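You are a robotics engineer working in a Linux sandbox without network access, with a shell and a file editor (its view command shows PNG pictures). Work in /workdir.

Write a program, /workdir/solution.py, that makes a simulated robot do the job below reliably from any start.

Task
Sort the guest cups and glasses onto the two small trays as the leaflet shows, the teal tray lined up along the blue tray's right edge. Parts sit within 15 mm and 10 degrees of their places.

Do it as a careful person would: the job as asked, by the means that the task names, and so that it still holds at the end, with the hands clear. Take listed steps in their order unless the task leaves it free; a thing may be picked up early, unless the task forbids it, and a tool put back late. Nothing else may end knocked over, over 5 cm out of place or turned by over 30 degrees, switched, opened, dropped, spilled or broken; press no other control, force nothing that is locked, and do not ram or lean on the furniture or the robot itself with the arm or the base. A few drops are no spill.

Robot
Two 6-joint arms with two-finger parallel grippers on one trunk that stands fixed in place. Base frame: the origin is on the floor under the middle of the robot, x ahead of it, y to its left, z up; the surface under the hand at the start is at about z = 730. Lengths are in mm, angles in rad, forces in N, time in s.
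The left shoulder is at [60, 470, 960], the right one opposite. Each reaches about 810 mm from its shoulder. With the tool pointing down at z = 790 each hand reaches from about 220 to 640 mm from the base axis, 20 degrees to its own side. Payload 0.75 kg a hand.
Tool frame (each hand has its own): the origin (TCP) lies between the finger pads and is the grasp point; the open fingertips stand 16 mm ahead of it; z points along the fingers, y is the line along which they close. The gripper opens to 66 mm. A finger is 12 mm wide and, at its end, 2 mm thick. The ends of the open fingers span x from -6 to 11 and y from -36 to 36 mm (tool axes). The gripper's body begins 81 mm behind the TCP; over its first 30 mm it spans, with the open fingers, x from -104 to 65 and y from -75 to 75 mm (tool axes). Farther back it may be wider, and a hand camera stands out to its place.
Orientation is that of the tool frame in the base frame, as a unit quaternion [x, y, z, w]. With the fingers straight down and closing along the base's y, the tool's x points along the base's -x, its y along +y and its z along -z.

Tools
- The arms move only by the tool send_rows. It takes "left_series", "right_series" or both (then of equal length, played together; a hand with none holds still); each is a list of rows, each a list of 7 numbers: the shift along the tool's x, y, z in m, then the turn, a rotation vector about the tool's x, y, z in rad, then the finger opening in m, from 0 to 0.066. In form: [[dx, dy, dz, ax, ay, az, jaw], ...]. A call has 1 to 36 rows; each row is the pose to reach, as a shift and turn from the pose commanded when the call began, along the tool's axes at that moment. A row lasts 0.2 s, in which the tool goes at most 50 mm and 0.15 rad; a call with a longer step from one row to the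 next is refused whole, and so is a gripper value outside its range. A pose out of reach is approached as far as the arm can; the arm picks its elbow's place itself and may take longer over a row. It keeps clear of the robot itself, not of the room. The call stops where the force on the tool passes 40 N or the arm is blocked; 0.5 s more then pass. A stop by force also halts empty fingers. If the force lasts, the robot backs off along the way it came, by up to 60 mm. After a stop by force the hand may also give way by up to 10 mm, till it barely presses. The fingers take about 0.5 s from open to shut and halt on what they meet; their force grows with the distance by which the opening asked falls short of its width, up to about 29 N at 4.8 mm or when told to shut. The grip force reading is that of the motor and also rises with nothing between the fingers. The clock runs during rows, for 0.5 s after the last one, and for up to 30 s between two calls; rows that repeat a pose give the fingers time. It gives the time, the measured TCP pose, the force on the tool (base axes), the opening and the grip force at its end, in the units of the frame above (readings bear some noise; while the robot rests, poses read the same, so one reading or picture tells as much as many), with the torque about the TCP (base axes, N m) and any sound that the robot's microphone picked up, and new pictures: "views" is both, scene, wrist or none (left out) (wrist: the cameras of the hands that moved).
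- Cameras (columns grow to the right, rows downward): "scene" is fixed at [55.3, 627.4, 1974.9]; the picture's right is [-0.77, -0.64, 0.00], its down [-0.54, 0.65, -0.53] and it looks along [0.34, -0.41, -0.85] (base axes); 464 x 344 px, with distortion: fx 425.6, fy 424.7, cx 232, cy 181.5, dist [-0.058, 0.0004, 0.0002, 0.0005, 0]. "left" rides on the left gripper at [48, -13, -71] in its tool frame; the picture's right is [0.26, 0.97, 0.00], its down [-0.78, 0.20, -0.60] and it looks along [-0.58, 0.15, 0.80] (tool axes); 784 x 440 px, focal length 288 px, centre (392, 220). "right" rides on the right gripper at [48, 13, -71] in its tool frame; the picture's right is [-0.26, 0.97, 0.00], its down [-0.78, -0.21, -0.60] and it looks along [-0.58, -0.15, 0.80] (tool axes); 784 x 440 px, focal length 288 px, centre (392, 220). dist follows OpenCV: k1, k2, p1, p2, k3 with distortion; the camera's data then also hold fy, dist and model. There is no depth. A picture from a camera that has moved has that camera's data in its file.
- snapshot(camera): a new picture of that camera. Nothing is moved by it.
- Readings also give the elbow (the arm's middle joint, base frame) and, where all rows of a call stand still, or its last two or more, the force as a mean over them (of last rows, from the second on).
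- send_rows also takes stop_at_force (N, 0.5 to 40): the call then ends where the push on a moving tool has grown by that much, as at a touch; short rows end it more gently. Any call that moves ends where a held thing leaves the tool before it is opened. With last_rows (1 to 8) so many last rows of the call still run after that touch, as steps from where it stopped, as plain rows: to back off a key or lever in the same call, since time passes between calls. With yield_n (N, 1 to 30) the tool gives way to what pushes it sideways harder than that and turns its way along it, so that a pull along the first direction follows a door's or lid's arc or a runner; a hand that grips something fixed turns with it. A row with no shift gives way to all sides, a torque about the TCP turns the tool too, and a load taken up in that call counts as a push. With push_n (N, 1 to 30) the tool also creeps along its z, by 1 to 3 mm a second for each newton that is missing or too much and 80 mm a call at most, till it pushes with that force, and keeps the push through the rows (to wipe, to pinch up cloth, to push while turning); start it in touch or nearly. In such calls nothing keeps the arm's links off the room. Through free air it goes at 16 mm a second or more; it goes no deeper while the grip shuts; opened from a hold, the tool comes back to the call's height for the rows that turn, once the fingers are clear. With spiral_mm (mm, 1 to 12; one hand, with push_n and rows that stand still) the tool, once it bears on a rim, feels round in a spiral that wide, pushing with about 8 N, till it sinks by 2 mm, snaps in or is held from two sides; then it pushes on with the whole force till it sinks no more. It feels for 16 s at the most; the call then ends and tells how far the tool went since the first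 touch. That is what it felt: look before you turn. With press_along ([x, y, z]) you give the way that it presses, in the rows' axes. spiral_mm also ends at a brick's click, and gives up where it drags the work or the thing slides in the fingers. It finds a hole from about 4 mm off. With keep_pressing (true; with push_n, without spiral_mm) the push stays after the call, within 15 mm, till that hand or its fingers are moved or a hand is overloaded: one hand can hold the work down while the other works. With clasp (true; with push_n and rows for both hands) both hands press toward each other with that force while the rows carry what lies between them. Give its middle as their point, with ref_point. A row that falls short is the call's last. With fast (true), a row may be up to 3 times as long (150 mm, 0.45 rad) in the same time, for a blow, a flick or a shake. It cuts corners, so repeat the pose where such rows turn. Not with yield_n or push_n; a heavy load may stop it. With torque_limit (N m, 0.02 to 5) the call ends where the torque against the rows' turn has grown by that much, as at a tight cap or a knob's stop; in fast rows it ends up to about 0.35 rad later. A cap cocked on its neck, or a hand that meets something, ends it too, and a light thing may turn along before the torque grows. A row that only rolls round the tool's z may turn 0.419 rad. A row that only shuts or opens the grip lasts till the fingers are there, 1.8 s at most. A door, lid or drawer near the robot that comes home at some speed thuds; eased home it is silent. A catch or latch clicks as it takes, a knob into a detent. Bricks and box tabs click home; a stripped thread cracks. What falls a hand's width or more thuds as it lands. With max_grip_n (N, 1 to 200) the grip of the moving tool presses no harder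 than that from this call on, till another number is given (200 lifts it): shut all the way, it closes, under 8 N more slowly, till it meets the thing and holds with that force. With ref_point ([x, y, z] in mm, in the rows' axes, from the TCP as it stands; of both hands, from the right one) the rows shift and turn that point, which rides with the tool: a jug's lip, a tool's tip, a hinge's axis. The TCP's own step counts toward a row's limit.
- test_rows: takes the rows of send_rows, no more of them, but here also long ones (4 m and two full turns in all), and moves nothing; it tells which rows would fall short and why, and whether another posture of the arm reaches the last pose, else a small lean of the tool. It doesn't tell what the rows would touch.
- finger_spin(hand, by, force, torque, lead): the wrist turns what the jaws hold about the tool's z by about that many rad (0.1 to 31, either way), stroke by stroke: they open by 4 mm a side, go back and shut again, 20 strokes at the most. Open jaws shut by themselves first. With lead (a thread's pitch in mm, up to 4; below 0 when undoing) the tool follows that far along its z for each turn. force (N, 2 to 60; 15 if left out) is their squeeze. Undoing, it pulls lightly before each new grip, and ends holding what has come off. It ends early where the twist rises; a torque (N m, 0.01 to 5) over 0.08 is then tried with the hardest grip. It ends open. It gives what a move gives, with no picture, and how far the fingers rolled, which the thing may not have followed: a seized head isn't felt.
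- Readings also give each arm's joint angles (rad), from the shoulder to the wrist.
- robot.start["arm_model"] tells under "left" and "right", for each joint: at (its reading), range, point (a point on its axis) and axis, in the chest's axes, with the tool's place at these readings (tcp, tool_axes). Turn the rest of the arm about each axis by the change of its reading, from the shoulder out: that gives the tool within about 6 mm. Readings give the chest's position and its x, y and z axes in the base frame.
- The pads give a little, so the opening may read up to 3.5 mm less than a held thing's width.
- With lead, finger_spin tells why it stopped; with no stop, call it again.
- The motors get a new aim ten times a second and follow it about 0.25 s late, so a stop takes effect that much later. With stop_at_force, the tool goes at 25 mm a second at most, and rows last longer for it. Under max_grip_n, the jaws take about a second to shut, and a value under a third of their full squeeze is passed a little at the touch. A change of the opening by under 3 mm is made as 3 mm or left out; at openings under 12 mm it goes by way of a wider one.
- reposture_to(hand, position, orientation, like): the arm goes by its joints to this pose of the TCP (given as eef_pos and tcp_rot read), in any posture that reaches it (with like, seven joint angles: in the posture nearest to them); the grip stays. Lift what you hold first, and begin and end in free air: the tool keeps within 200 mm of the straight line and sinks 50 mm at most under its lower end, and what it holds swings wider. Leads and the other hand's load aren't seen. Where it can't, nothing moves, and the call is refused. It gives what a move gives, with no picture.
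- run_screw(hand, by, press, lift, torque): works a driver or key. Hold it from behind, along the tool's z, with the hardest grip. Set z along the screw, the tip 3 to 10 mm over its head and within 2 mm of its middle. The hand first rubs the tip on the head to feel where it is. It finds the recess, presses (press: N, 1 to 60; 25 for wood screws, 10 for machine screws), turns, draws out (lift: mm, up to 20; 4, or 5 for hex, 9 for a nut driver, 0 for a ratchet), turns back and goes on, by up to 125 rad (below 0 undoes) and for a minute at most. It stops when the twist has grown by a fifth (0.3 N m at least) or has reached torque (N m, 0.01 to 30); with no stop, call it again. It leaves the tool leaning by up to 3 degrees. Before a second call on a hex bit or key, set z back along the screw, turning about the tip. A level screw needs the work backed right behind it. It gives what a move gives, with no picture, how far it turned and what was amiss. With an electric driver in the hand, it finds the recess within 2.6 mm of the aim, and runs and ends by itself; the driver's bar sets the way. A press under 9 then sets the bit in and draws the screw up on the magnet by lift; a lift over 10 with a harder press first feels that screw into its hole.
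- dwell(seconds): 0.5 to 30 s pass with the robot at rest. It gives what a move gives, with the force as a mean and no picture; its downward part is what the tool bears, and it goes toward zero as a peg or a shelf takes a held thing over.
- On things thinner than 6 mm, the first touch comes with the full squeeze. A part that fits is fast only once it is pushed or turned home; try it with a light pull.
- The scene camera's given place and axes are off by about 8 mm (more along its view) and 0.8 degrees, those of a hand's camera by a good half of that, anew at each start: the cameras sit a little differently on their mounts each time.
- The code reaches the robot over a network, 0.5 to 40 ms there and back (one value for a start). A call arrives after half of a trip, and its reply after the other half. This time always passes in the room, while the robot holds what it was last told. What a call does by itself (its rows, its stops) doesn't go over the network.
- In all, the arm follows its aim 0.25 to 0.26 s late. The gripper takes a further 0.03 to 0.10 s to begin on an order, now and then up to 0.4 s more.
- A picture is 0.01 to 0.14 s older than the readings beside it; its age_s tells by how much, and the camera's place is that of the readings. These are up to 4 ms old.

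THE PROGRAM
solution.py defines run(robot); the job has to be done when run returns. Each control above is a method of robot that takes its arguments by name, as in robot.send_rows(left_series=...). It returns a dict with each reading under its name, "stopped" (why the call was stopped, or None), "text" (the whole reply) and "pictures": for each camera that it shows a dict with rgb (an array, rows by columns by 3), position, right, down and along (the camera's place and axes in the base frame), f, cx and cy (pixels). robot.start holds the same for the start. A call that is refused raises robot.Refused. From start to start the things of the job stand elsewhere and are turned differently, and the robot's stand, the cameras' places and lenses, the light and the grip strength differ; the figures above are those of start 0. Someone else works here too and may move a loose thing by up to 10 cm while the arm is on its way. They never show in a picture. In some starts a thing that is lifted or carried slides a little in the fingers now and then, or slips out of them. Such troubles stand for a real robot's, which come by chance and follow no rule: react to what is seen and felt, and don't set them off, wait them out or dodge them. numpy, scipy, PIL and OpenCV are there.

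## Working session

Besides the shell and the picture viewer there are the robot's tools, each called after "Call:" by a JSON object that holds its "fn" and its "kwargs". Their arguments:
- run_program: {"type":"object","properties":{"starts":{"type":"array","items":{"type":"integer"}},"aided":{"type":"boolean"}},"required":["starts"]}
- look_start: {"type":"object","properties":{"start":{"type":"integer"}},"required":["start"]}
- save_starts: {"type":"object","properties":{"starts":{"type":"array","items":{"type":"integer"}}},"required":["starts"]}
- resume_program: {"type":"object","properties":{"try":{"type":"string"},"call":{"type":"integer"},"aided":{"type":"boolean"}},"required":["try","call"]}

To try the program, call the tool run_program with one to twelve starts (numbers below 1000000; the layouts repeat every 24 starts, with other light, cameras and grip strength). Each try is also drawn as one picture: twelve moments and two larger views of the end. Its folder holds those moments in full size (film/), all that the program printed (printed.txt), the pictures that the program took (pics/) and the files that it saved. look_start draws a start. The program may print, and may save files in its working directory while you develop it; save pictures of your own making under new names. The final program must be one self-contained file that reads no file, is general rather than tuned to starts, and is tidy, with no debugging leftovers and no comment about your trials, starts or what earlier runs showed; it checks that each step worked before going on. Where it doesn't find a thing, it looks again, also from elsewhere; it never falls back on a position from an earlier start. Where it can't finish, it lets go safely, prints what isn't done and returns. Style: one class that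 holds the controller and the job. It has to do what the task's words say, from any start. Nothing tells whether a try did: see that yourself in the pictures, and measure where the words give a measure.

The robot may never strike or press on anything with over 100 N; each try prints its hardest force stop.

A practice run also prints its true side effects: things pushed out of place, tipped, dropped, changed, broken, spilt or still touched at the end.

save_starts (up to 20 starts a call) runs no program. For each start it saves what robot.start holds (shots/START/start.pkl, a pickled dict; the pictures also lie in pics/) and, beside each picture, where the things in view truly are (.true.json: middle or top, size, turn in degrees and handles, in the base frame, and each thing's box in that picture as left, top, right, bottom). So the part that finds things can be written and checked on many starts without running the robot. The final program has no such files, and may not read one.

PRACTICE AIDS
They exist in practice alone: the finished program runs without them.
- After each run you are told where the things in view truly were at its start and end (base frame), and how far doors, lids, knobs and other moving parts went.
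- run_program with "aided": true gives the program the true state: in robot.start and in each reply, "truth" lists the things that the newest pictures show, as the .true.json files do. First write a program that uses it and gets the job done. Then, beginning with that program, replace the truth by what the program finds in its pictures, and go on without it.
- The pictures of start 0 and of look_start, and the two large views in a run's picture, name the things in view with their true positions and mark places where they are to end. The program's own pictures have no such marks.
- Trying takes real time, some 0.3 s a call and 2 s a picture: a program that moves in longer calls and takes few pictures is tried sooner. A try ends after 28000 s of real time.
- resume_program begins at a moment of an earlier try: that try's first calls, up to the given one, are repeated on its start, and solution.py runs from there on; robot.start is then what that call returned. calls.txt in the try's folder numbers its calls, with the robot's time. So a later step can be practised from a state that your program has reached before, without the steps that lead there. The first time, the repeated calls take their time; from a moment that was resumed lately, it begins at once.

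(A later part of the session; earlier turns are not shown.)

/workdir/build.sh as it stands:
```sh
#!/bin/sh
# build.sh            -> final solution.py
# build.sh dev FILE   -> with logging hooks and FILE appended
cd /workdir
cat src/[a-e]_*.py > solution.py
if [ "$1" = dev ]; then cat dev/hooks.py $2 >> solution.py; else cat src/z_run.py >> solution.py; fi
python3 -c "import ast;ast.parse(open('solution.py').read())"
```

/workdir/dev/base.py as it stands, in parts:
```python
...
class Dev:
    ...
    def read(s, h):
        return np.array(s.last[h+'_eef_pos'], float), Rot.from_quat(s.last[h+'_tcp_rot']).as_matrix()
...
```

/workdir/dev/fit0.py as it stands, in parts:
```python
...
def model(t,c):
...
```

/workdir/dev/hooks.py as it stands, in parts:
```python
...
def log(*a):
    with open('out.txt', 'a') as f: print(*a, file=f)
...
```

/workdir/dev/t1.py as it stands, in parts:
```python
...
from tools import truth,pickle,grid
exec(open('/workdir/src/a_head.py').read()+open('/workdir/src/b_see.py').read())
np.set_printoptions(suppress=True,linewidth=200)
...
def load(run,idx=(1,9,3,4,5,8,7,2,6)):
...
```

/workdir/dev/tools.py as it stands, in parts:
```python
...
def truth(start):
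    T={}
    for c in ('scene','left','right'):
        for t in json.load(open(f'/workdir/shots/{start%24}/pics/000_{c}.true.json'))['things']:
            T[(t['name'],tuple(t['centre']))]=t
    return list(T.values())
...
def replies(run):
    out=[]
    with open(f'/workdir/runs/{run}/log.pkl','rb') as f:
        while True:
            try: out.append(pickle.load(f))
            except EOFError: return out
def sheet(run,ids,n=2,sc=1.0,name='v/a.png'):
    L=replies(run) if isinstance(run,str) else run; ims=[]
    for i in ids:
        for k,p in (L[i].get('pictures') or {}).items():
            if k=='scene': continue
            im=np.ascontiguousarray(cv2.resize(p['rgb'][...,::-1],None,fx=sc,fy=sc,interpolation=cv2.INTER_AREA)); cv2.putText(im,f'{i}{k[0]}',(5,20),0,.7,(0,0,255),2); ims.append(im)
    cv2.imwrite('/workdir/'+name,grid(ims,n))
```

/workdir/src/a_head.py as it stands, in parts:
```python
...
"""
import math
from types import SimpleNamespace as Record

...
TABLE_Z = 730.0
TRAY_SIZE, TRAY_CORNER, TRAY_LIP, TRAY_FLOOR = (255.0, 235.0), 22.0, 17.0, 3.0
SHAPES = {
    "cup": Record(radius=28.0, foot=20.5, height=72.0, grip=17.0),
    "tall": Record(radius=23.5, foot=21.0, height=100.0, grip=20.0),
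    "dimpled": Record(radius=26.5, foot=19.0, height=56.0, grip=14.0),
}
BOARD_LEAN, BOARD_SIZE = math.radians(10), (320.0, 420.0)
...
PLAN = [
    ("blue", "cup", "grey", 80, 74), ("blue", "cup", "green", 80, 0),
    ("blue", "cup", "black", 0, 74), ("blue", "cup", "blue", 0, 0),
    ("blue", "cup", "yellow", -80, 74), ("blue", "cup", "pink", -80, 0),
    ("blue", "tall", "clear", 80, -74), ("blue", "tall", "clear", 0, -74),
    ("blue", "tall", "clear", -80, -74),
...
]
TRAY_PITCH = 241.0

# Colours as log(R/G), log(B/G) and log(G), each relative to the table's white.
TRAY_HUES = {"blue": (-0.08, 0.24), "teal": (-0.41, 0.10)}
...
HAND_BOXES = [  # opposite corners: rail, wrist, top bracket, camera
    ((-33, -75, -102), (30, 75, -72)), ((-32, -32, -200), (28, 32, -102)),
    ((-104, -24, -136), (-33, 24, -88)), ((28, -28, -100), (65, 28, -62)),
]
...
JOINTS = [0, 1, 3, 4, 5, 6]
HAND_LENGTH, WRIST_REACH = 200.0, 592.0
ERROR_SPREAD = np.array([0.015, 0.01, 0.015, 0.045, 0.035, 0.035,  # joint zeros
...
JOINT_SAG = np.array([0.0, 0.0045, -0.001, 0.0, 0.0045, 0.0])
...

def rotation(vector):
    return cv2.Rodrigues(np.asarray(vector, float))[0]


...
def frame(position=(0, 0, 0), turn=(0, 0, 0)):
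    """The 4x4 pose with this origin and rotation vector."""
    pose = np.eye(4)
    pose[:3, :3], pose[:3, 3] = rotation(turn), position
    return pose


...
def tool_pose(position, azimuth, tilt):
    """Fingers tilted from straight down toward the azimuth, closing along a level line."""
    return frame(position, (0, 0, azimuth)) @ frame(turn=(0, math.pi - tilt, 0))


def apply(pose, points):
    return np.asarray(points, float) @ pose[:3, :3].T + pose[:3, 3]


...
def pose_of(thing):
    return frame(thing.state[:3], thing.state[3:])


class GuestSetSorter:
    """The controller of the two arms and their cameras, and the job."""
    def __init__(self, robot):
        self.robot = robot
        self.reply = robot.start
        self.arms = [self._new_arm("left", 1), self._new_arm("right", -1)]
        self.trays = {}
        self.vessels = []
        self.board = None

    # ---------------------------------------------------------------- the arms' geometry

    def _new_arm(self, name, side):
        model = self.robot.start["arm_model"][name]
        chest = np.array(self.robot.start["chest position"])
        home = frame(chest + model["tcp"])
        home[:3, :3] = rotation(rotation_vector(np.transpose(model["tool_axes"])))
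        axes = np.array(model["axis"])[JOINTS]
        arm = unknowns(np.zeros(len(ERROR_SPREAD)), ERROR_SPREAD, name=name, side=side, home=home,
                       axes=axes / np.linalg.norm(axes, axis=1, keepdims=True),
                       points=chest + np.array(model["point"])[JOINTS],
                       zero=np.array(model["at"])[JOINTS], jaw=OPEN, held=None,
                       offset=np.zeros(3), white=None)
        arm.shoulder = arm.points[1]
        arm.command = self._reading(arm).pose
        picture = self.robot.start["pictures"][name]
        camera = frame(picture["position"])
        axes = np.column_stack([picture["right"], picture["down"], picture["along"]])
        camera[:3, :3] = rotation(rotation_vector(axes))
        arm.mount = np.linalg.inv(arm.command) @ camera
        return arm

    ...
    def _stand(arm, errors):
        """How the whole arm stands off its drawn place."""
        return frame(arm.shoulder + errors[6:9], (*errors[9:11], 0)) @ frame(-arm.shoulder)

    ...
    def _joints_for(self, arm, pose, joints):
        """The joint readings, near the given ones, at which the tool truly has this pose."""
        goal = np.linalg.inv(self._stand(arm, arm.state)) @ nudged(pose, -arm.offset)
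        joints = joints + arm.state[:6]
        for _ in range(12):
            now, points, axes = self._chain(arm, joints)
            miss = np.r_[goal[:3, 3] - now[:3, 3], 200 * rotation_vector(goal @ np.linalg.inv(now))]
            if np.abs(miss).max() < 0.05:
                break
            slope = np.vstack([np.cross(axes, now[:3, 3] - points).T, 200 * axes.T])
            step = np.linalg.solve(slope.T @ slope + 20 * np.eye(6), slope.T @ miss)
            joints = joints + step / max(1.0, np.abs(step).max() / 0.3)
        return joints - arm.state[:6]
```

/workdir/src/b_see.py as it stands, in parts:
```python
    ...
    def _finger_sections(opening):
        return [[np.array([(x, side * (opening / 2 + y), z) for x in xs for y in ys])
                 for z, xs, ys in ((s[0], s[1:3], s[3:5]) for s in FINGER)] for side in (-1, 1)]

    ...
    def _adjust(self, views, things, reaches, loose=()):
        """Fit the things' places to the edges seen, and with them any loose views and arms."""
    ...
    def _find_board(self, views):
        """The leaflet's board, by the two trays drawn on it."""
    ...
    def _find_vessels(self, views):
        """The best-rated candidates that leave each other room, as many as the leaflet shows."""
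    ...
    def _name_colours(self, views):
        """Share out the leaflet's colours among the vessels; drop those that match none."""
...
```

View /workdir/v/a.png

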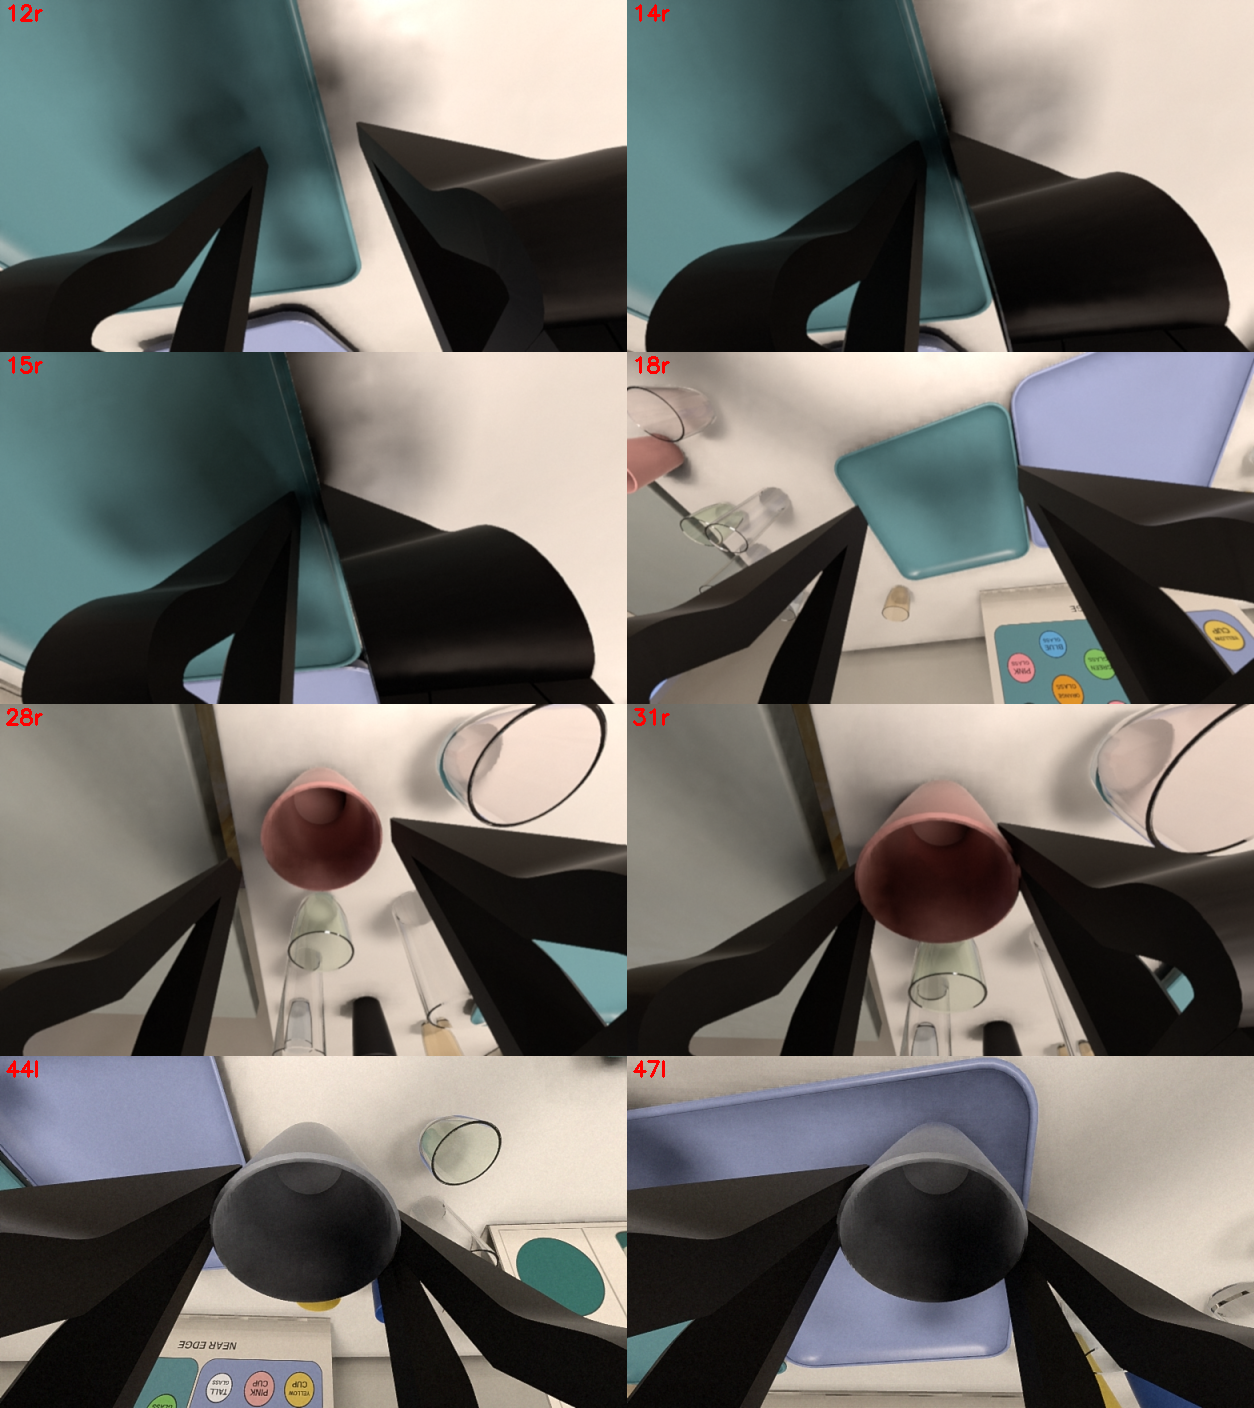

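```bash
cd /workdir; export OMP_NUM_THREADS=1
cat > src/c_plan.py <<'E'

    # ---------------------------------------------------------------- planning

    def _hand_points(self, opening):
        """Points all over the hand, in tool axes."""
        points = []
        for sections in self._finger_sections(opening):
            for lower, upper in zip(sections, sections[1:]):
                corners = np.linspace(lower, upper, 4)
                points += [corners.reshape(-1, 3), (corners[:, 1] + corners[:, 3]) / 2]
        for low, high in HAND_BOXES:
            axes = [np.linspace(a, b, math.ceil((b - a) / 18) + 1) for a, b in zip(low, high)]
            box = np.stack(np.meshgrid(*axes), axis=-1).reshape(-1, 3)
            points.append(box[((box == low) | (box == high)).any(1)])
        return np.vstack(points)

    @staticmethod
    def _in_reach(arm, poses):
        """Whether the arm can hold its tool in these poses, well within its joints' ranges."""
        pointing = poses[..., :3, 2]
        wrist = poses[..., :3, 3] - HAND_LENGTH * pointing - arm.shoulder - arm.state[6:9]
        span, out = np.linalg.norm(wrist, axis=-1), np.linalg.norm(wrist[..., :2], axis=-1)
        slope, bend = np.arcsin(wrist[..., 2] / span), np.arccos(np.minimum(span / ARM_LENGTH, 1))
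        pitch = np.arctan2(pointing[..., 2], (pointing[..., :2] * wrist[..., :2]).sum(-1) / out)
        return (bend > 0.27) & (out > 180) & (slope + bend > 0.21) & (np.abs(slope - bend - pitch - 1.2) < 0.85)

    @staticmethod
    def _room_to(vessel, points):
        """The gap that each set of points leaves to a vessel, on their way straight down."""
        aside = np.linalg.norm(points[..., :2] - vessel.state[:2], axis=-1) - vessel.shape.radius
        return np.maximum(aside, points[..., 2] - vessel.state[2] - vessel.shape.height).min(-1)

    def _room_to_fixtures(self, points):
        """The gap that each set of points leaves to the leaflet's board and to the workplace's sides."""
        local = apply(np.linalg.inv(pose_of(self.board) @ frame(turn=(0, BOARD_LEAN, 0))), points)
        board = np.maximum(np.maximum(-local[..., 0], np.abs(local[..., 1]) - BOARD_SIZE[1] / 2),
                           local[..., 2] - BOARD_SIZE[0]) - 6
        return np.minimum(board, self.half_width - np.abs(points[..., 1])).min(-1)

    @staticmethod
    def _outside(tray_pose, points):
        """How far points lie outside a tray's outline, seen from above."""
        beyond = np.abs(apply(np.linalg.inv(tray_pose), points)[..., :2]) - np.divide(TRAY_SIZE, 2) + TRAY_CORNER
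        return np.linalg.norm(np.maximum(beyond, 0), axis=-1) + np.minimum(beyond.max(-1), 0) - TRAY_CORNER

    def _places(self):
        """The leaflet's places, each with the vessel that already stands there, if any."""
        places = []
        for tray, kind, colour, ahead, left in PLAN:
            place = self._site(self.trays[tray], (ahead, left, TRAY_FLOOR), kind)
            place.colour = colour
            place.vessel = next((vessel for vessel in self.vessels if self._suits(vessel, place)
                                 and math.dist(vessel.state[:2], place.state[:2]) < PLACE_TOLERANCE), None)
            places.append(place)
        return places

    @staticmethod
    def _site(tray, spot, kind):
        """A spot for a vessel, given in a tray's frame or, with no tray, on the table."""
        return Record(tray=tray, spot=spot, kind=kind, shape=SHAPES[kind],
                      state=apply(pose_of(tray), spot) if tray else np.array(spot))

    @staticmethod
    def _suits(vessel, place):
        return (vessel.kind, vessel.colour) == (place.kind, place.colour)

    def _free_spots(self, keep_clear=()):
        """Roomy spots on the table before the trays, the most central first."""
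        x, y = np.meshgrid(np.arange(295.0, 420, 20), np.arange(-440.0, 441, 20))
        spots = np.column_stack([x.ravel(), y.ravel(), np.full(x.size, TABLE_Z)])
        for pose in [pose_of(tray) for tray in self.trays.values()] + list(keep_clear):
            spots = spots[self._outside(pose, spots) > 45]
        for vessel in self.vessels:
            spots = spots[np.linalg.norm(spots[:, :2] - vessel.state[:2], axis=1) > 100]
        return spots[np.argsort(np.abs(spots[:, 1]) + spots[:, 0])]

    def _grips_at(self, site, others):
        """For every tilt and azimuth of the hand at a site: its cost by arm, and its gap to nearby others."""
        poses = GRIP_POSES.copy()
        poses[..., :3, 3] = site.state[:3] + (0, 0, site.shape.height - GRIP_DEPTH)
        points = self._hand_points(site.shape.opening) @ np.swapaxes(poses[..., :3, :3], -1, -2)
        points += poses[..., None, :3, 3]
        raised = poses.copy()
        raised[..., 2, 3] = TABLE_Z + TRAY_FLOOR + SHAPES["tall"].height + HEADROOM + site.shape.height
        cost = self._squeeze(self._room_to_fixtures(points)) + 0.6 * TILTS[:, None] ** 2
        costs = []
        for arm in self.arms:
            bearing = math.atan2(*(site.state[:2] - arm.shoulder[:2])[::-1])
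            reached = self._in_reach(arm, poses) & self._in_reach(arm, raised)
            costs.append(cost + 0.1 * (AZIMUTHS - bearing) ** 2 + BLOCKED * ~reached)
        points = points[..., points[..., 2].min((0, 1)) < TABLE_Z + SHAPES["tall"].height + 25, :]
        gaps = {}
        for key, other in others.items():
            distance = math.dist(site.state[:2], other.state[:2])
            if other is not site and distance < 200:
                gaps[key] = np.minimum(self._room_to(other, points), distance - site.shape.radius - other.shape.radius)
        return np.array(costs), gaps

    @staticmethod
    def _squeeze(gap):
        """The cost of passing something this closely."""
        return (np.maximum(14 - gap, 0) / 5) ** 2 + BLOCKED * (gap < 2)

    def _grip_costs(self, grips, present):
        costs, gaps = grips
        return costs + self._squeeze(np.min([gaps[key] for key in present] + [np.full(costs.shape[1:], 99.0)], axis=0))

    def _best_transfer(self, vessel, sites):
        """The cheapest way to take a vessel to one of these sites right now, or None if all are blocked."""
        others = {k: other for k, other in enumerate(self.vessels) if other is not vessel}
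        take, *puts = (self._grip_costs(grips, grips[1])
                       for grips in (self._grips_at(site, others) for site in (vessel, *sites)))
        total = np.array([take.min(2) + put.min(2) for put in puts])
        if not sites or total.min() >= BLOCKED:
            return None
        site, arm, tilt = np.unravel_index(total.argmin(), total.shape)
        return Record(vessel=vessel, site=sites[site], arm=self.arms[arm], tilt=TILTS[tilt], cost=total.min(),
                      take=AZIMUTHS[take[arm, tilt].argmin()], put=AZIMUTHS[puts[site][arm, tilt].argmin()])

    def _order(self):
        """Vessels and their places in an order that leaves the hand room, each with the spot
        on the table where it changes hands or grips on the way, if it has to."""
        places = self._places()
        things = dict(enumerate(self.vessels + [place for place in places if not place.vessel]))
        waiting = frozenset(k for k, vessel in enumerate(self.vessels)
                            if not any(place.vessel is vessel for place in places))
        empty = frozenset(things) - frozenset(range(len(self.vessels)))
        stopovers = [self._site(None, spot, "cup") for spot in self._free_spots()[:1]]
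        grips = {k: self._grips_at(things[k], things) for k in waiting | empty}
        grips.update({-1: self._grips_at(site, things) for site in stopovers})

        @functools.cache
        def handling(key, present):
            return self._grip_costs(grips[key], present).min(2)

        def transfer(vessel, place, present):
            take, put, *rest = (handling(key, (present - {vessel}).intersection(grips[key][1]))
                                for key in (vessel, place, -1) if key in grips)
            return min([((take + put).min(), False)]
                       + [((take + stop).min() + (stop + put).min() + STOPOVER_COST, True) for stop in rest])

        def outlook(left, present):
            """The least that the remaining transfers can cost."""
            vessels, vacant = sorted(left), sorted(empty - present)
            costs = np.array([[transfer(v, p, present - left)[0] if self._suits(things[v], things[p]) else 9 * BLOCKED
                               for p in vacant] for v in vessels]).reshape(len(vessels), len(vacant))
            return costs[linear_sum_assignment(costs)].sum()

        beam = {frozenset(range(len(self.vessels))): (0.0, [])}
        for _ in waiting:
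            grown = {}
            for present, (cost, steps) in beam.items():
                for vessel, place in itertools.product(present & waiting, empty - present):
                    if self._suits(things[vessel], things[place]):
                        extra, stops = transfer(vessel, place, present)
                        after = present - {vessel} | {place}
                        if after not in grown or cost + extra < grown[after][0]:
                            step = (things[vessel], things[place], stopovers[0] if stops else None)
                            grown[after] = (cost + extra, steps + [step])
            ranked = sorted(grown, key=lambda after: grown[after][0] + outlook(after & waiting, after))
            beam = {after: grown[after] for after in ranked[:10]} or beam
        return next(iter(beam.values()))[1]
E
python3 - <<'E'
s=open('src/a_head.py').read()
s=s.replace("import math\n","import functools\nimport itertools\nimport math\n")
s=s.replace("22.0, 17.0, 3.0","22.0, 17.0, 4.0")
s=s.replace("height=72.0, grip=17.0","height=72.0, opening=66.0").replace("height=100.0, grip=20.0","height=100.0, opening=61.0").replace("height=56.0, grip=14.0","height=56.0, opening=66.0")
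s=s.replace("HAND_LENGTH, WRIST_REACH = 200.0, 592.0","ARM_LENGTH, HAND_LENGTH = 606.0, 200.0")
s=s.replace("TRAY_PITCH = 241.0\n","TRAY_PITCH = 241.0\nPLACE_TOLERANCE = 9.0\n")
s=s.replace('''

def rotation(vector):''','''
# Handling.
GRIP_DEPTH, GRIP_FORCE, HEADROOM = 7.0, 18.0, 15.0
TILTS, AZIMUTHS = np.radians([0, 12, 22, 31, 39, 46]), np.radians(np.arange(-80, 81, 10))
BLOCKED, STOPOVER_COST = 1000.0, 3.0


def rotation(vector):''')
s=s.replace('''def apply(pose, points):''','''GRIP_POSES = np.array([[tool_pose((0, 0, 0), azimuth, tilt) for azimuth in AZIMUTHS] for tilt in TILTS])


def apply(pose, points):''')
s=s.replace("        self.board = None\n","        self.board = None\n        self.half_width = None\n")
open('src/a_head.py','w').write(s)
E
cat > dev/p1.py <<'E'
import sys,time; sys.path.insert(0,'/workdir/dev')
from tools import *
exec(''.join(open('/workdir/src/'+f).read() for f in ('a_head.py','b_see.py','c_plan.py')))
KN={'guest cup':'cup','tall guest glass':'tall','dimpled guest glass':'dimpled'}
def setup(st):
    L=pickle.load(open(f'/workdir/runs/006_start{st}/log.pkl','rb')); s=GuestSetSorter(Record(start=L[0]))
    from t1 import load
    import os
    f=f'/workdir/runs/006_start{st}/world.pkl'
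    if not os.path.exists(f):
        q,views=load(f'006_start{st}'); q._find_vessels(views); q._adjust(views,q.vessels+list(q.trays.values()),(5,3,3),views+q.arms); q._name_colours(views)
        b=q._find_board(views); q._adjust(views,[b],(20,10,5,3)); pickle.dump((q.vessels,q.trays,b),open(f,'wb'))
    s.vessels,s.trays,s.board=pickle.load(open(f,'rb'))
    for v in s.vessels: v.shape=SHAPES[v.kind]
    s.half_width=max(abs(v.state[1]) for v in s.vessels)+90
    g=pose_of(s.trays['blue'])@frame((0,-TRAY_PITCH,0)); s.trays['teal'].state[:2]=g[:2,3]; s.trays['teal'].state[5]=s.trays['blue'].state[5]
    return s
def gap(s,site,v,az,t):
    P=apply(tool_pose(site.state[:3]+(0,0,v.shape.height-GRIP_DEPTH),az,t),s._hand_points(v.shape.opening))
    return min([s._room_to(o,P) for o in s.vessels if o is not v]+[s._room_to_fixtures(P)])
if __name__=='__main__':
  for st in map(int,sys.argv[1:]):
    s=setup(st); t0=time.time(); order=s._order(); dt=time.time()-t0; o=[]
    for v,p,stop in order:
        for site in ([stop] if stop else [])+[p]:
            m=s._best_transfer(v,[s._site(site.tray,site.spot,v.kind)])
            if m is None: o.append(f'{v.colour}{v.kind[0]}:BLOCKED')
            else: o.append('%s%s%s:%s%d(%d,%d)'%(v.colour[:4],v.kind[0].upper(),'~' if site is stop else '',m.arm.name[0],round(np.degrees(m.tilt)),min(99,gap(s,v,v,m.take,m.tilt)),min(99,gap(s,site,v,m.put,m.tilt))))
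            v.state[:3]=site.state
    print(st,'%.1fs'%dt,' '.join(o))
E
python3 dev/p1.py 25 26 28 32 34 36 42 47
```

```text
25 0.6s greeC:l31(46,59) cleaT:l46(33,15) blueC:l31(15,27) pinkC~:r0(23,99) pinkC:l0(99,14) greyC:l22(39,17) yellC:l22(28,17) pinkD~:l0(61,99) pinkD:r46(99,49) greeD:l39(39,22) cleaT~:r0(30,99) cleaT:l31(99,19) cleaT:r39(35,16) blacC~:r31(24,99) blacC:l0(96,13) blueD:r46(39,14) oranged:BLOCKED greeD:r31(34,17) pinkD:r0(99,23) blueD~:l0(22,96) blueD:r12(99,13)
26 0.6s greeC:l22(93,68) blueD:r46(14,78) pinkD:l46(28,39) cleaT:l39(37,19) yellC:l46(22,91) bluec:BLOCKED pinkC:r46(44,16) greyC:l12(21,16) blacC~:r0(13,77) blacC:l0(85,14) oranD:r39(17,17) pinkD:r0(20,23) blueD:l46(8,16) greeD:l31(67,17) cleaT:r46(29,14) greeD:r22(31,11) cleaT:r31(15,17)
28 0.6s blued:BLOCKED pinkD:l31(76,39) greeD:r12(19,41) greeC:l22(57,58) cleaT:l31(27,14) blueC:l39(15,38) yellC:l39(26,30) greyC:l12(24,16) blacC~:r22(18,99) blacC:l0(99,14) oranD:r46(38,19) pinkD:r0(27,18) blueD:l22(25,18) greeD:l12(24,14) cleaT~:r0(42,55) cleaT:l12(66,15) pinkC~:r0(93,42) pinkC:l0(50,12) cleaT:r46(99,19)
32 0.6s greeC:l22(45,89) greyC:l22(24,16) pinkD:l39(99,44) cleaT:l39(28,13) bluec:BLOCKED blacC~:r12(22,99) blacC:l12(99,14) yellC:l22(30,37) oranD:r31(17,45) pinkD:r0(36,35) pinkC:r46(17,15) blueD:l31(20,22) greeD:l22(38,14) cleaT:r39(33,22) cleaT:r31(26,16) blueD:r31(15,11) greeD:r0(20,13)
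34 0.6s blued:BLOCKED pinkD:l39(51,43) greeC:l22(39,60) cleaT:l31(38,13) yellC:l22(57,32) blueD:l39(23,65) greyC:l12(28,15) blueC:l46(41,14) greeD:r0(15,28) blacC~:r12(14,46) blacC:l0(76,13) oranD:r31(14,12) greeD:l22(41,15) pinkD:r12(23,13) cleaT:r39(33,21) pinkC:r46(72,16) cleaT:r31(21,17)
36 0.5s greeC:l22(35,72) pinkD:l39(99,44) cleaT:l31(22,18) blueC:l31(15,40) cleaT:r39(14,22) blueD:r31(16,17) greeD:r0(16,29) greyC:l12(54,14) blacC~:r12(23,99) blacC:l12(97,14) yellC:l31(30,38) pinkC:r46(47,15) oranD:r39(74,18) greeD:l22(20,16) cleaT:r31(87,16) pinkD:r0(87,16) blueD:l46(18,14)
42 0.6s pinkD:l46(64,99) greeC:l31(71,59) cleaT:l39(15,14) blued:BLOCKED pinkC~:r0(23,99) pinkC:l0(99,52) yellC:l31(58,21) greyC:l22(35,17) greeD:l31(41,28) bluec:BLOCKED cleaT~:r0(25,99) cleaT:l22(99,17) cleaT~:r0(45,99) cleaT:l12(99,16) blacC~:r12(48,99) blacC:l0(99,12) oranD:r31(19,13) greeD:r31(22,13) pinkD:r12(99,29) blueD:r39(99,17)
47 0.6s greeD:r0(18,64) blued:BLOCKED pinkD:l39(31,46) oranD:r39(34,20) yellC:l31(28,26) greeC:l22(41,54) greyC:l12(24,17) cleaT:l31(16,16) blueC:l22(35,26) pinkC:r46(45,14) blueD:l31(13,18) greeD:l22(43,17) cleaT:r46(42,21) cleaT:r31(22,19) pinkD:r0(54,13) blacC~:r0(77,49) blacC:l0(43,13)
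```

```bash
cd /workdir; export OMP_NUM_THREADS=1; python3 - <<'E'
import sys; sys.path.insert(0,'/workdir/dev')
from tools import *
o=[]
for st in range(24):
    T=truth(st)
    for t in T:
        if 'tray' in t['name']: continue
        x,y,z=t['centre']; d=math.hypot(x-60,abs(y)-470)
        if d>712: o.append((round(d),st,t['name'][:4],x,y))
print(sorted(o,reverse=True))
S=pickle.load(open('shots/1/start.pkl','rb')); m=S['arm_model']['left']; P=np.array(m['point']); print(np.linalg.norm(P[3]-P[1]),np.linalg.norm(P[5]-P[3]),np.linalg.norm(np.array(m['tcp'])-P[5]))
for st in (25,26,28,32,34,36,42,47):
    A=pickle.load(open(f'runs/006_start{st}/found.pkl','rb'))[1]
    for a in A: print(st,np.degrees(a[:6]).round(1),a[6:9].round(1),np.degrees(a[9:]).round(1))
E
```

```text
[(744, 18, 'gues', 803.0, 429.0), (744, 15, 'dimp', 800.0, -389.0), (744, 6, 'gues', 787.0, 314.0), (741, 21, 'dimp', 785.0, -318.0), (739, 1, 'dimp', 762.0, -240.0), (738, 13, 'dimp', 770.0, -267.0), (738, 3, 'gues', 787.0, 341.0), (736, 21, 'gues', 789.0, 367.0), (735, 15, 'dimp', 762.0, -252.0), (735, 10, 'dimp', 788.0, -369.0), (735, 7, 'dimp', 780.0, -321.0), (734, 5, 'gues', 761.0, 253.0), (732, 14, 'dimp', 776.0, -320.0), (732, 8, 'gues', 775.0, 312.0), (732, 2, 'gues', 782.0, 349.0), (730, 0, 'dimp', 777.0, -332.0), (728, 22, 'dimp', 782.0, -380.0), (726, 4, 'dimp', 769.0, -314.0), (725, 19, 'dimp', 778.0, -366.0), (724, 23, 'dimp', 783.0, -440.0), (724, 7, 'gues', 778.0, 380.0), (722, 5, 'dimp', 770.0, -341.0), (721, 11, 'gues', 771.0, 349.0), (720, 13, 'dimp', 776.0, -391.0), (719, 10, 'gues', 775.0, 398.0), (717, 6, 'dimp', 764.0, -333.0), (716, 4, 'dimp', 709.0, -167.0), (715, 16, 'gues', 748.0, 276.0), (713, 17, 'dimp', 771.0, -421.0), (713, 16, 'gues', 768.0, 390.0)]
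305.8604420319829 300.0078332310675 199.74230898835629
25 [ 0.3  0.  -0.4 -1.4 -0.2  0.3] [-0.2 -1.7  0.8] [0.1 0.2 0.2 0. ]
25 [ 1.   0.4 -0.9 -2.6 -1.5  0.1] [-3.8 -0.6  0.8] [-0.1 -0.  -0.1 -0. ]
26 [-0.1  0.1 -0.3 -0.1 -0.2  1.2] [-3.6 -0.2  0.6] [ 0.1 -0.1  0.1  0. ]
26 [-0.7  0.1 -0.7  2.5  0.7  1.2] [ 0.3 -1.5  1.4] [ 0.   0.2 -0.1  0. ]
28 [-0.4  0.2 -0.7  1.1  0.5  1. ] [0.5 0.2 0.6] [-0.1  0.1  0.1 -0. ]
28 [ 0.5  0.1 -0.7 -1.7 -0.4 -3.6] [-2.6 -0.8  0.9] [-0.2  0.2 -0.1  0. ]
32 [-0.4  0.2 -0.5  1.5  2.7  0.7] [1.4 0.7 0.7] [-0.   0.   0.1 -0. ]
32 [ 0.9  0.  -0.6 -2.4  0.6  2.2] [-4.  -1.4  0.3] [-0.2  0.2 -0.1  0. ]
34 [-0.9 -0.1 -0.3  2.   2.5 -1.2] [-1.7  2.6  0.6] [-0.1  0.1  0.1  0. ]
34 [-1.1  0.3 -0.1  4.6  1.4 -0.5] [ 1.  -4.1  0.3] [ 0.1 -0.5 -0.1 -0. ]
36 [-0.8 -0.1 -0.3  1.3  1.5  0.4] [2.  0.6 0.5] [-0.   0.2  0.1 -0. ]
36 [-0.   0.3 -0.5  1.1 -1.4  2.3] [-3.8 -1.7  0.5] [-0.1 -0.2 -0.1 -0. ]
42 [-0.9 -0.1 -0.3  1.1  0.5 -0.3] [ 0.7  0.8 -0.1] [ 0.2  0.1  0.1 -0. ]
42 [-0.3 -0.  -0.6  2.3 -2.7 -1.2] [-2.8 -1.2  0.3] [-0.1  0.2 -0.1  0. ]
47 [-0.   0.1 -0.7  0.8 -1.  -1.5] [-3.5  2.2  0.3] [ 0.1  0.1  0.1 -0. ]
47 [-1.1  0.6 -0.3  3.   0.  -1.7] [ 0.1 -2.6  0.8] [ 0.1 -0.7 -0.1 -0. ]
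```

```bash
cd /workdir; export OMP_NUM_THREADS=1; python3 - <<'E'
s=open('src/a_head.py').read()
s=s.replace("np.radians([0, 12, 22, 31, 39, 46])","np.radians([0, 12, 22, 31, 39, 45, 50, 54])")
s=s.replace('''GRIP_POSES = np.array([[tool_pose((0, 0, 0), azimuth, tilt) for azimuth in AZIMUTHS] for tilt in TILTS])
''','''def grip_pose(site, azimuth, tilt):
    """The tool's pose round a vessel's rim. A tilted hand grips nearer to its fingertips."""
    point = site.state[:3] + (0, 0, site.shape.height - GRIP_DEPTH)
    return tool_pose(point, azimuth, tilt) @ frame((0, 0, -10 * math.sin(tilt)))
''')
s=s.replace("zero=np.array(model[\"at\"])[JOINTS], jaw","zero=np.array(model[\"at\"])[JOINTS], range=np.array(model[\"range\"])[JOINTS].T,\n                       sag=JOINT_SAG.copy(), jaw")
s=s.replace('''        for _ in range(12):
            now, points, axes''','''        for _ in range(20):
            now, points, axes''')
s=s.replace('''                break
            slope = np.vstack([np.cross(axes''','''                return joints - arm.state[:6]
            slope = np.vstack([np.cross(axes''')
s=s.replace('''            joints = joints + step / max(1.0, np.abs(step).max() / 0.3)
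        return joints - arm.state[:6]
''','''            joints = joints + step / max(1.0, np.abs(step).max() / 0.3)
        raise RuntimeError(f"{pose[:3, 3].round()} is beyond the {arm.name} arm's reach")
''')
open('src/a_head.py','w').write(s)
s=open('src/c_plan.py').read()
old=s[s.index("    @staticmethod\n    def _in_reach"):s.index("    @staticmethod\n    def _room_to(")]
s=s.replace(old,'''    def _in_reach(self, arm, poses):
        """Whether the arm can hold its tool in these poses, with its elbow and wrist still bent."""
        poses = np.linalg.inv(self._stand(arm, arm.state)) @ poses
        pointing = poses[..., :3, 2]
        wrist = poses[..., :3, 3] - HAND_LENGTH * pointing - arm.shoulder
        span, out = np.linalg.norm(wrist, axis=-1), np.linalg.norm(wrist[..., :2], axis=-1)
        slope, bend = np.arcsin(wrist[..., 2] / span), np.arccos(np.minimum(span / ARM_LENGTH, 1))
        pitch = np.arctan2(pointing[..., 2], (pointing[..., :2] * wrist[..., :2]).sum(-1) / out)
        return ((bend > 0.2) & (out > 180) & (slope + bend + arm.state[1] > LOWEST_UPPER_ARM)
                & (np.abs(slope - bend - pitch - 1.15) < 0.9))

''')
s=s.replace('''        poses = GRIP_POSES.copy()
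        poses[..., :3, 3] = site.state[:3] + (0, 0, site.shape.height - GRIP_DEPTH)
''','''        poses = np.array([[grip_pose(site, azimuth, tilt) for azimuth in AZIMUTHS] for tilt in TILTS])
''')
s=s.replace("        raised[..., 2, 3] = TABLE_Z + TRAY_FLOOR + SHAPES[\"tall\"].height + HEADROOM + site.shape.height\n","        raised[..., 2, 3] += TRAY_FLOOR + SHAPES[\"tall\"].height + HEADROOM\n")
s=s.replace("0.6 * TILTS[:, None] ** 2","1.5 * TILTS[:, None] ** 4")
open('src/c_plan.py','w').write(s)
s=open('src/a_head.py').read()
s=s.replace("ARM_LENGTH, HAND_LENGTH = 606.0, 200.0","ARM_LENGTH, HAND_LENGTH = 606.0, 200.0\nLOWEST_UPPER_ARM = 0.17  # its slope a little before the shoulder's end stop")
open('src/a_head.py','w').write(s)
E
sed -i 's/P=apply(tool_pose(site.state\[:3\]+(0,0,v.shape.height-GRIP_DEPTH),az,t),/P=apply(grip_pose(Record(state=site.state,shape=v.shape),az,t),/' dev/p1.py
python3 dev/p1.py 25 26 28 32 34 36 42 47
```

```text
25 0.9s pinkD:l54(94,99) cleaT:l45(38,38) greeC:l31(52,18) greyC:l22(39,19) blueC:l31(16,30) cleaT:r50(18,19) blacC~:r31(25,99) blacC:l12(99,16) blueD:r39(15,12) yellC:l22(28,31) oranD:r54(55,19) pinkD:r12(13,30) pinkC:r50(39,18) blueD:l45(13,24) greeD:l39(71,12) cleaT:r31(32,20) greeD:r22(35,11)
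26 1.0s blueC:l50(19,37) pinkC:r39(51,20) greeC:l22(45,15) greyC:l12(21,17) yellC:l39(29,25) blueD:r39(13,73) pinkD:l45(22,32) cleaT:l39(36,17) blacC~:r12(14,95) blacC:l0(85,14) greeD:r12(15,29) oranD:r31(11,14) pinkD:r0(20,23) blueD:l39(14,18) greeD:l31(60,20) cleaT:r45(56,19) cleaT:r31(28,19)
28 0.9s pinkD:l31(74,99) greeC:l12(46,53) cleaT:l22(24,16) blueC:l31(15,36) pinkC~:r0(36,99) pinkC:l0(99,19) yellC:l31(33,24) greyC:l12(24,16) blacC~:r22(18,99) blacC:l0(99,14) blueD:r45(38,25) greeD:r12(21,41) oranD:r45(44,17) pinkD:r0(81,18) blueD:l22(26,19) greeD:l12(24,14) cleaT:r50(27,24) cleaT:r39(99,21)
32 0.9s greeC:l22(39,88) greyC:l12(29,14) pinkD:l39(34,44) cleaT:l31(34,16) pinkD:r0(36,81) yellC:l22(30,98) blueC:l45(38,17) blacC~:r0(18,99) blacC:l12(99,13) pinkC:r39(29,14) blueD:l31(21,52) greeD:l22(24,15) cleaT:r39(32,25) cleaT:r22(24,15) blueD:r22(15,17) oranD:r31(78,12) greeD:r0(20,13)
34 0.8s pinkD:r0(35,81) greeC:l22(29,62) pinkD:l31(28,43) cleaT:l31(38,16) yellC:l12(51,30) blueC:l39(42,14) pinkC:r45(66,16) cleaT:r39(15,25) greeD:l22(19,13) cleaT:r31(42,19) blacC~:r0(43,48) blacC:l0(38,13) oranD:r22(52,16) blueD:l31(23,13) blueD:r45(29,9) greyC:l12(28,13) greeD:r12(15,13)
36 0.8s greeC:l22(42,72) pinkD:l31(99,45) cleaT:l31(15,16) greeD:r0(16,45) cleaT:r31(17,23) blueC:l31(17,17) blacC~:r12(22,99) blacC:l12(97,14) yellC:l31(17,47) pinkC:r39(50,14) blueD:r31(24,14) oranD:r39(71,20) pinkD:r0(87,16) greeD:l22(17,13) cleaT:r22(72,15) blueD:l31(17,13) greyC:l12(45,13)
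42 0.8s greeC:l22(36,71) greyC:l12(44,15) pinkD:l39(99,42) cleaT:l39(24,16) yellC:l22(40,83) blueC:l54(46,16) pinkC~:r0(23,99) pinkC:l12(99,13) cleaT~:r0(25,99) cleaT:l22(99,17) blacC~:r12(14,99) blacC:l12(99,13) blueD:r50(29,13) oranD:r31(55,34) greeD:r31(17,14) pinkD:r12(91,30) blueD:l31(26,23) greeD:l22(15,11) cleaT:r45(99,20)
47 0.9s pinkD:l39(29,99) blueD:r45(15,28) yellC:l31(33,26) greeD:r0(18,27) oranD:r39(30,17) greeC:l22(51,53) cleaT:l31(16,16) greyC:l12(24,19) blueD:l31(17,20) greeD:l22(32,13) cleaT:r39(33,27) pinkD:r12(33,15) blueC:l22(38,18) pinkC:r39(96,17) cleaT:r31(21,21) blacC~:r0(77,49) blacC:l0(43,13)
```

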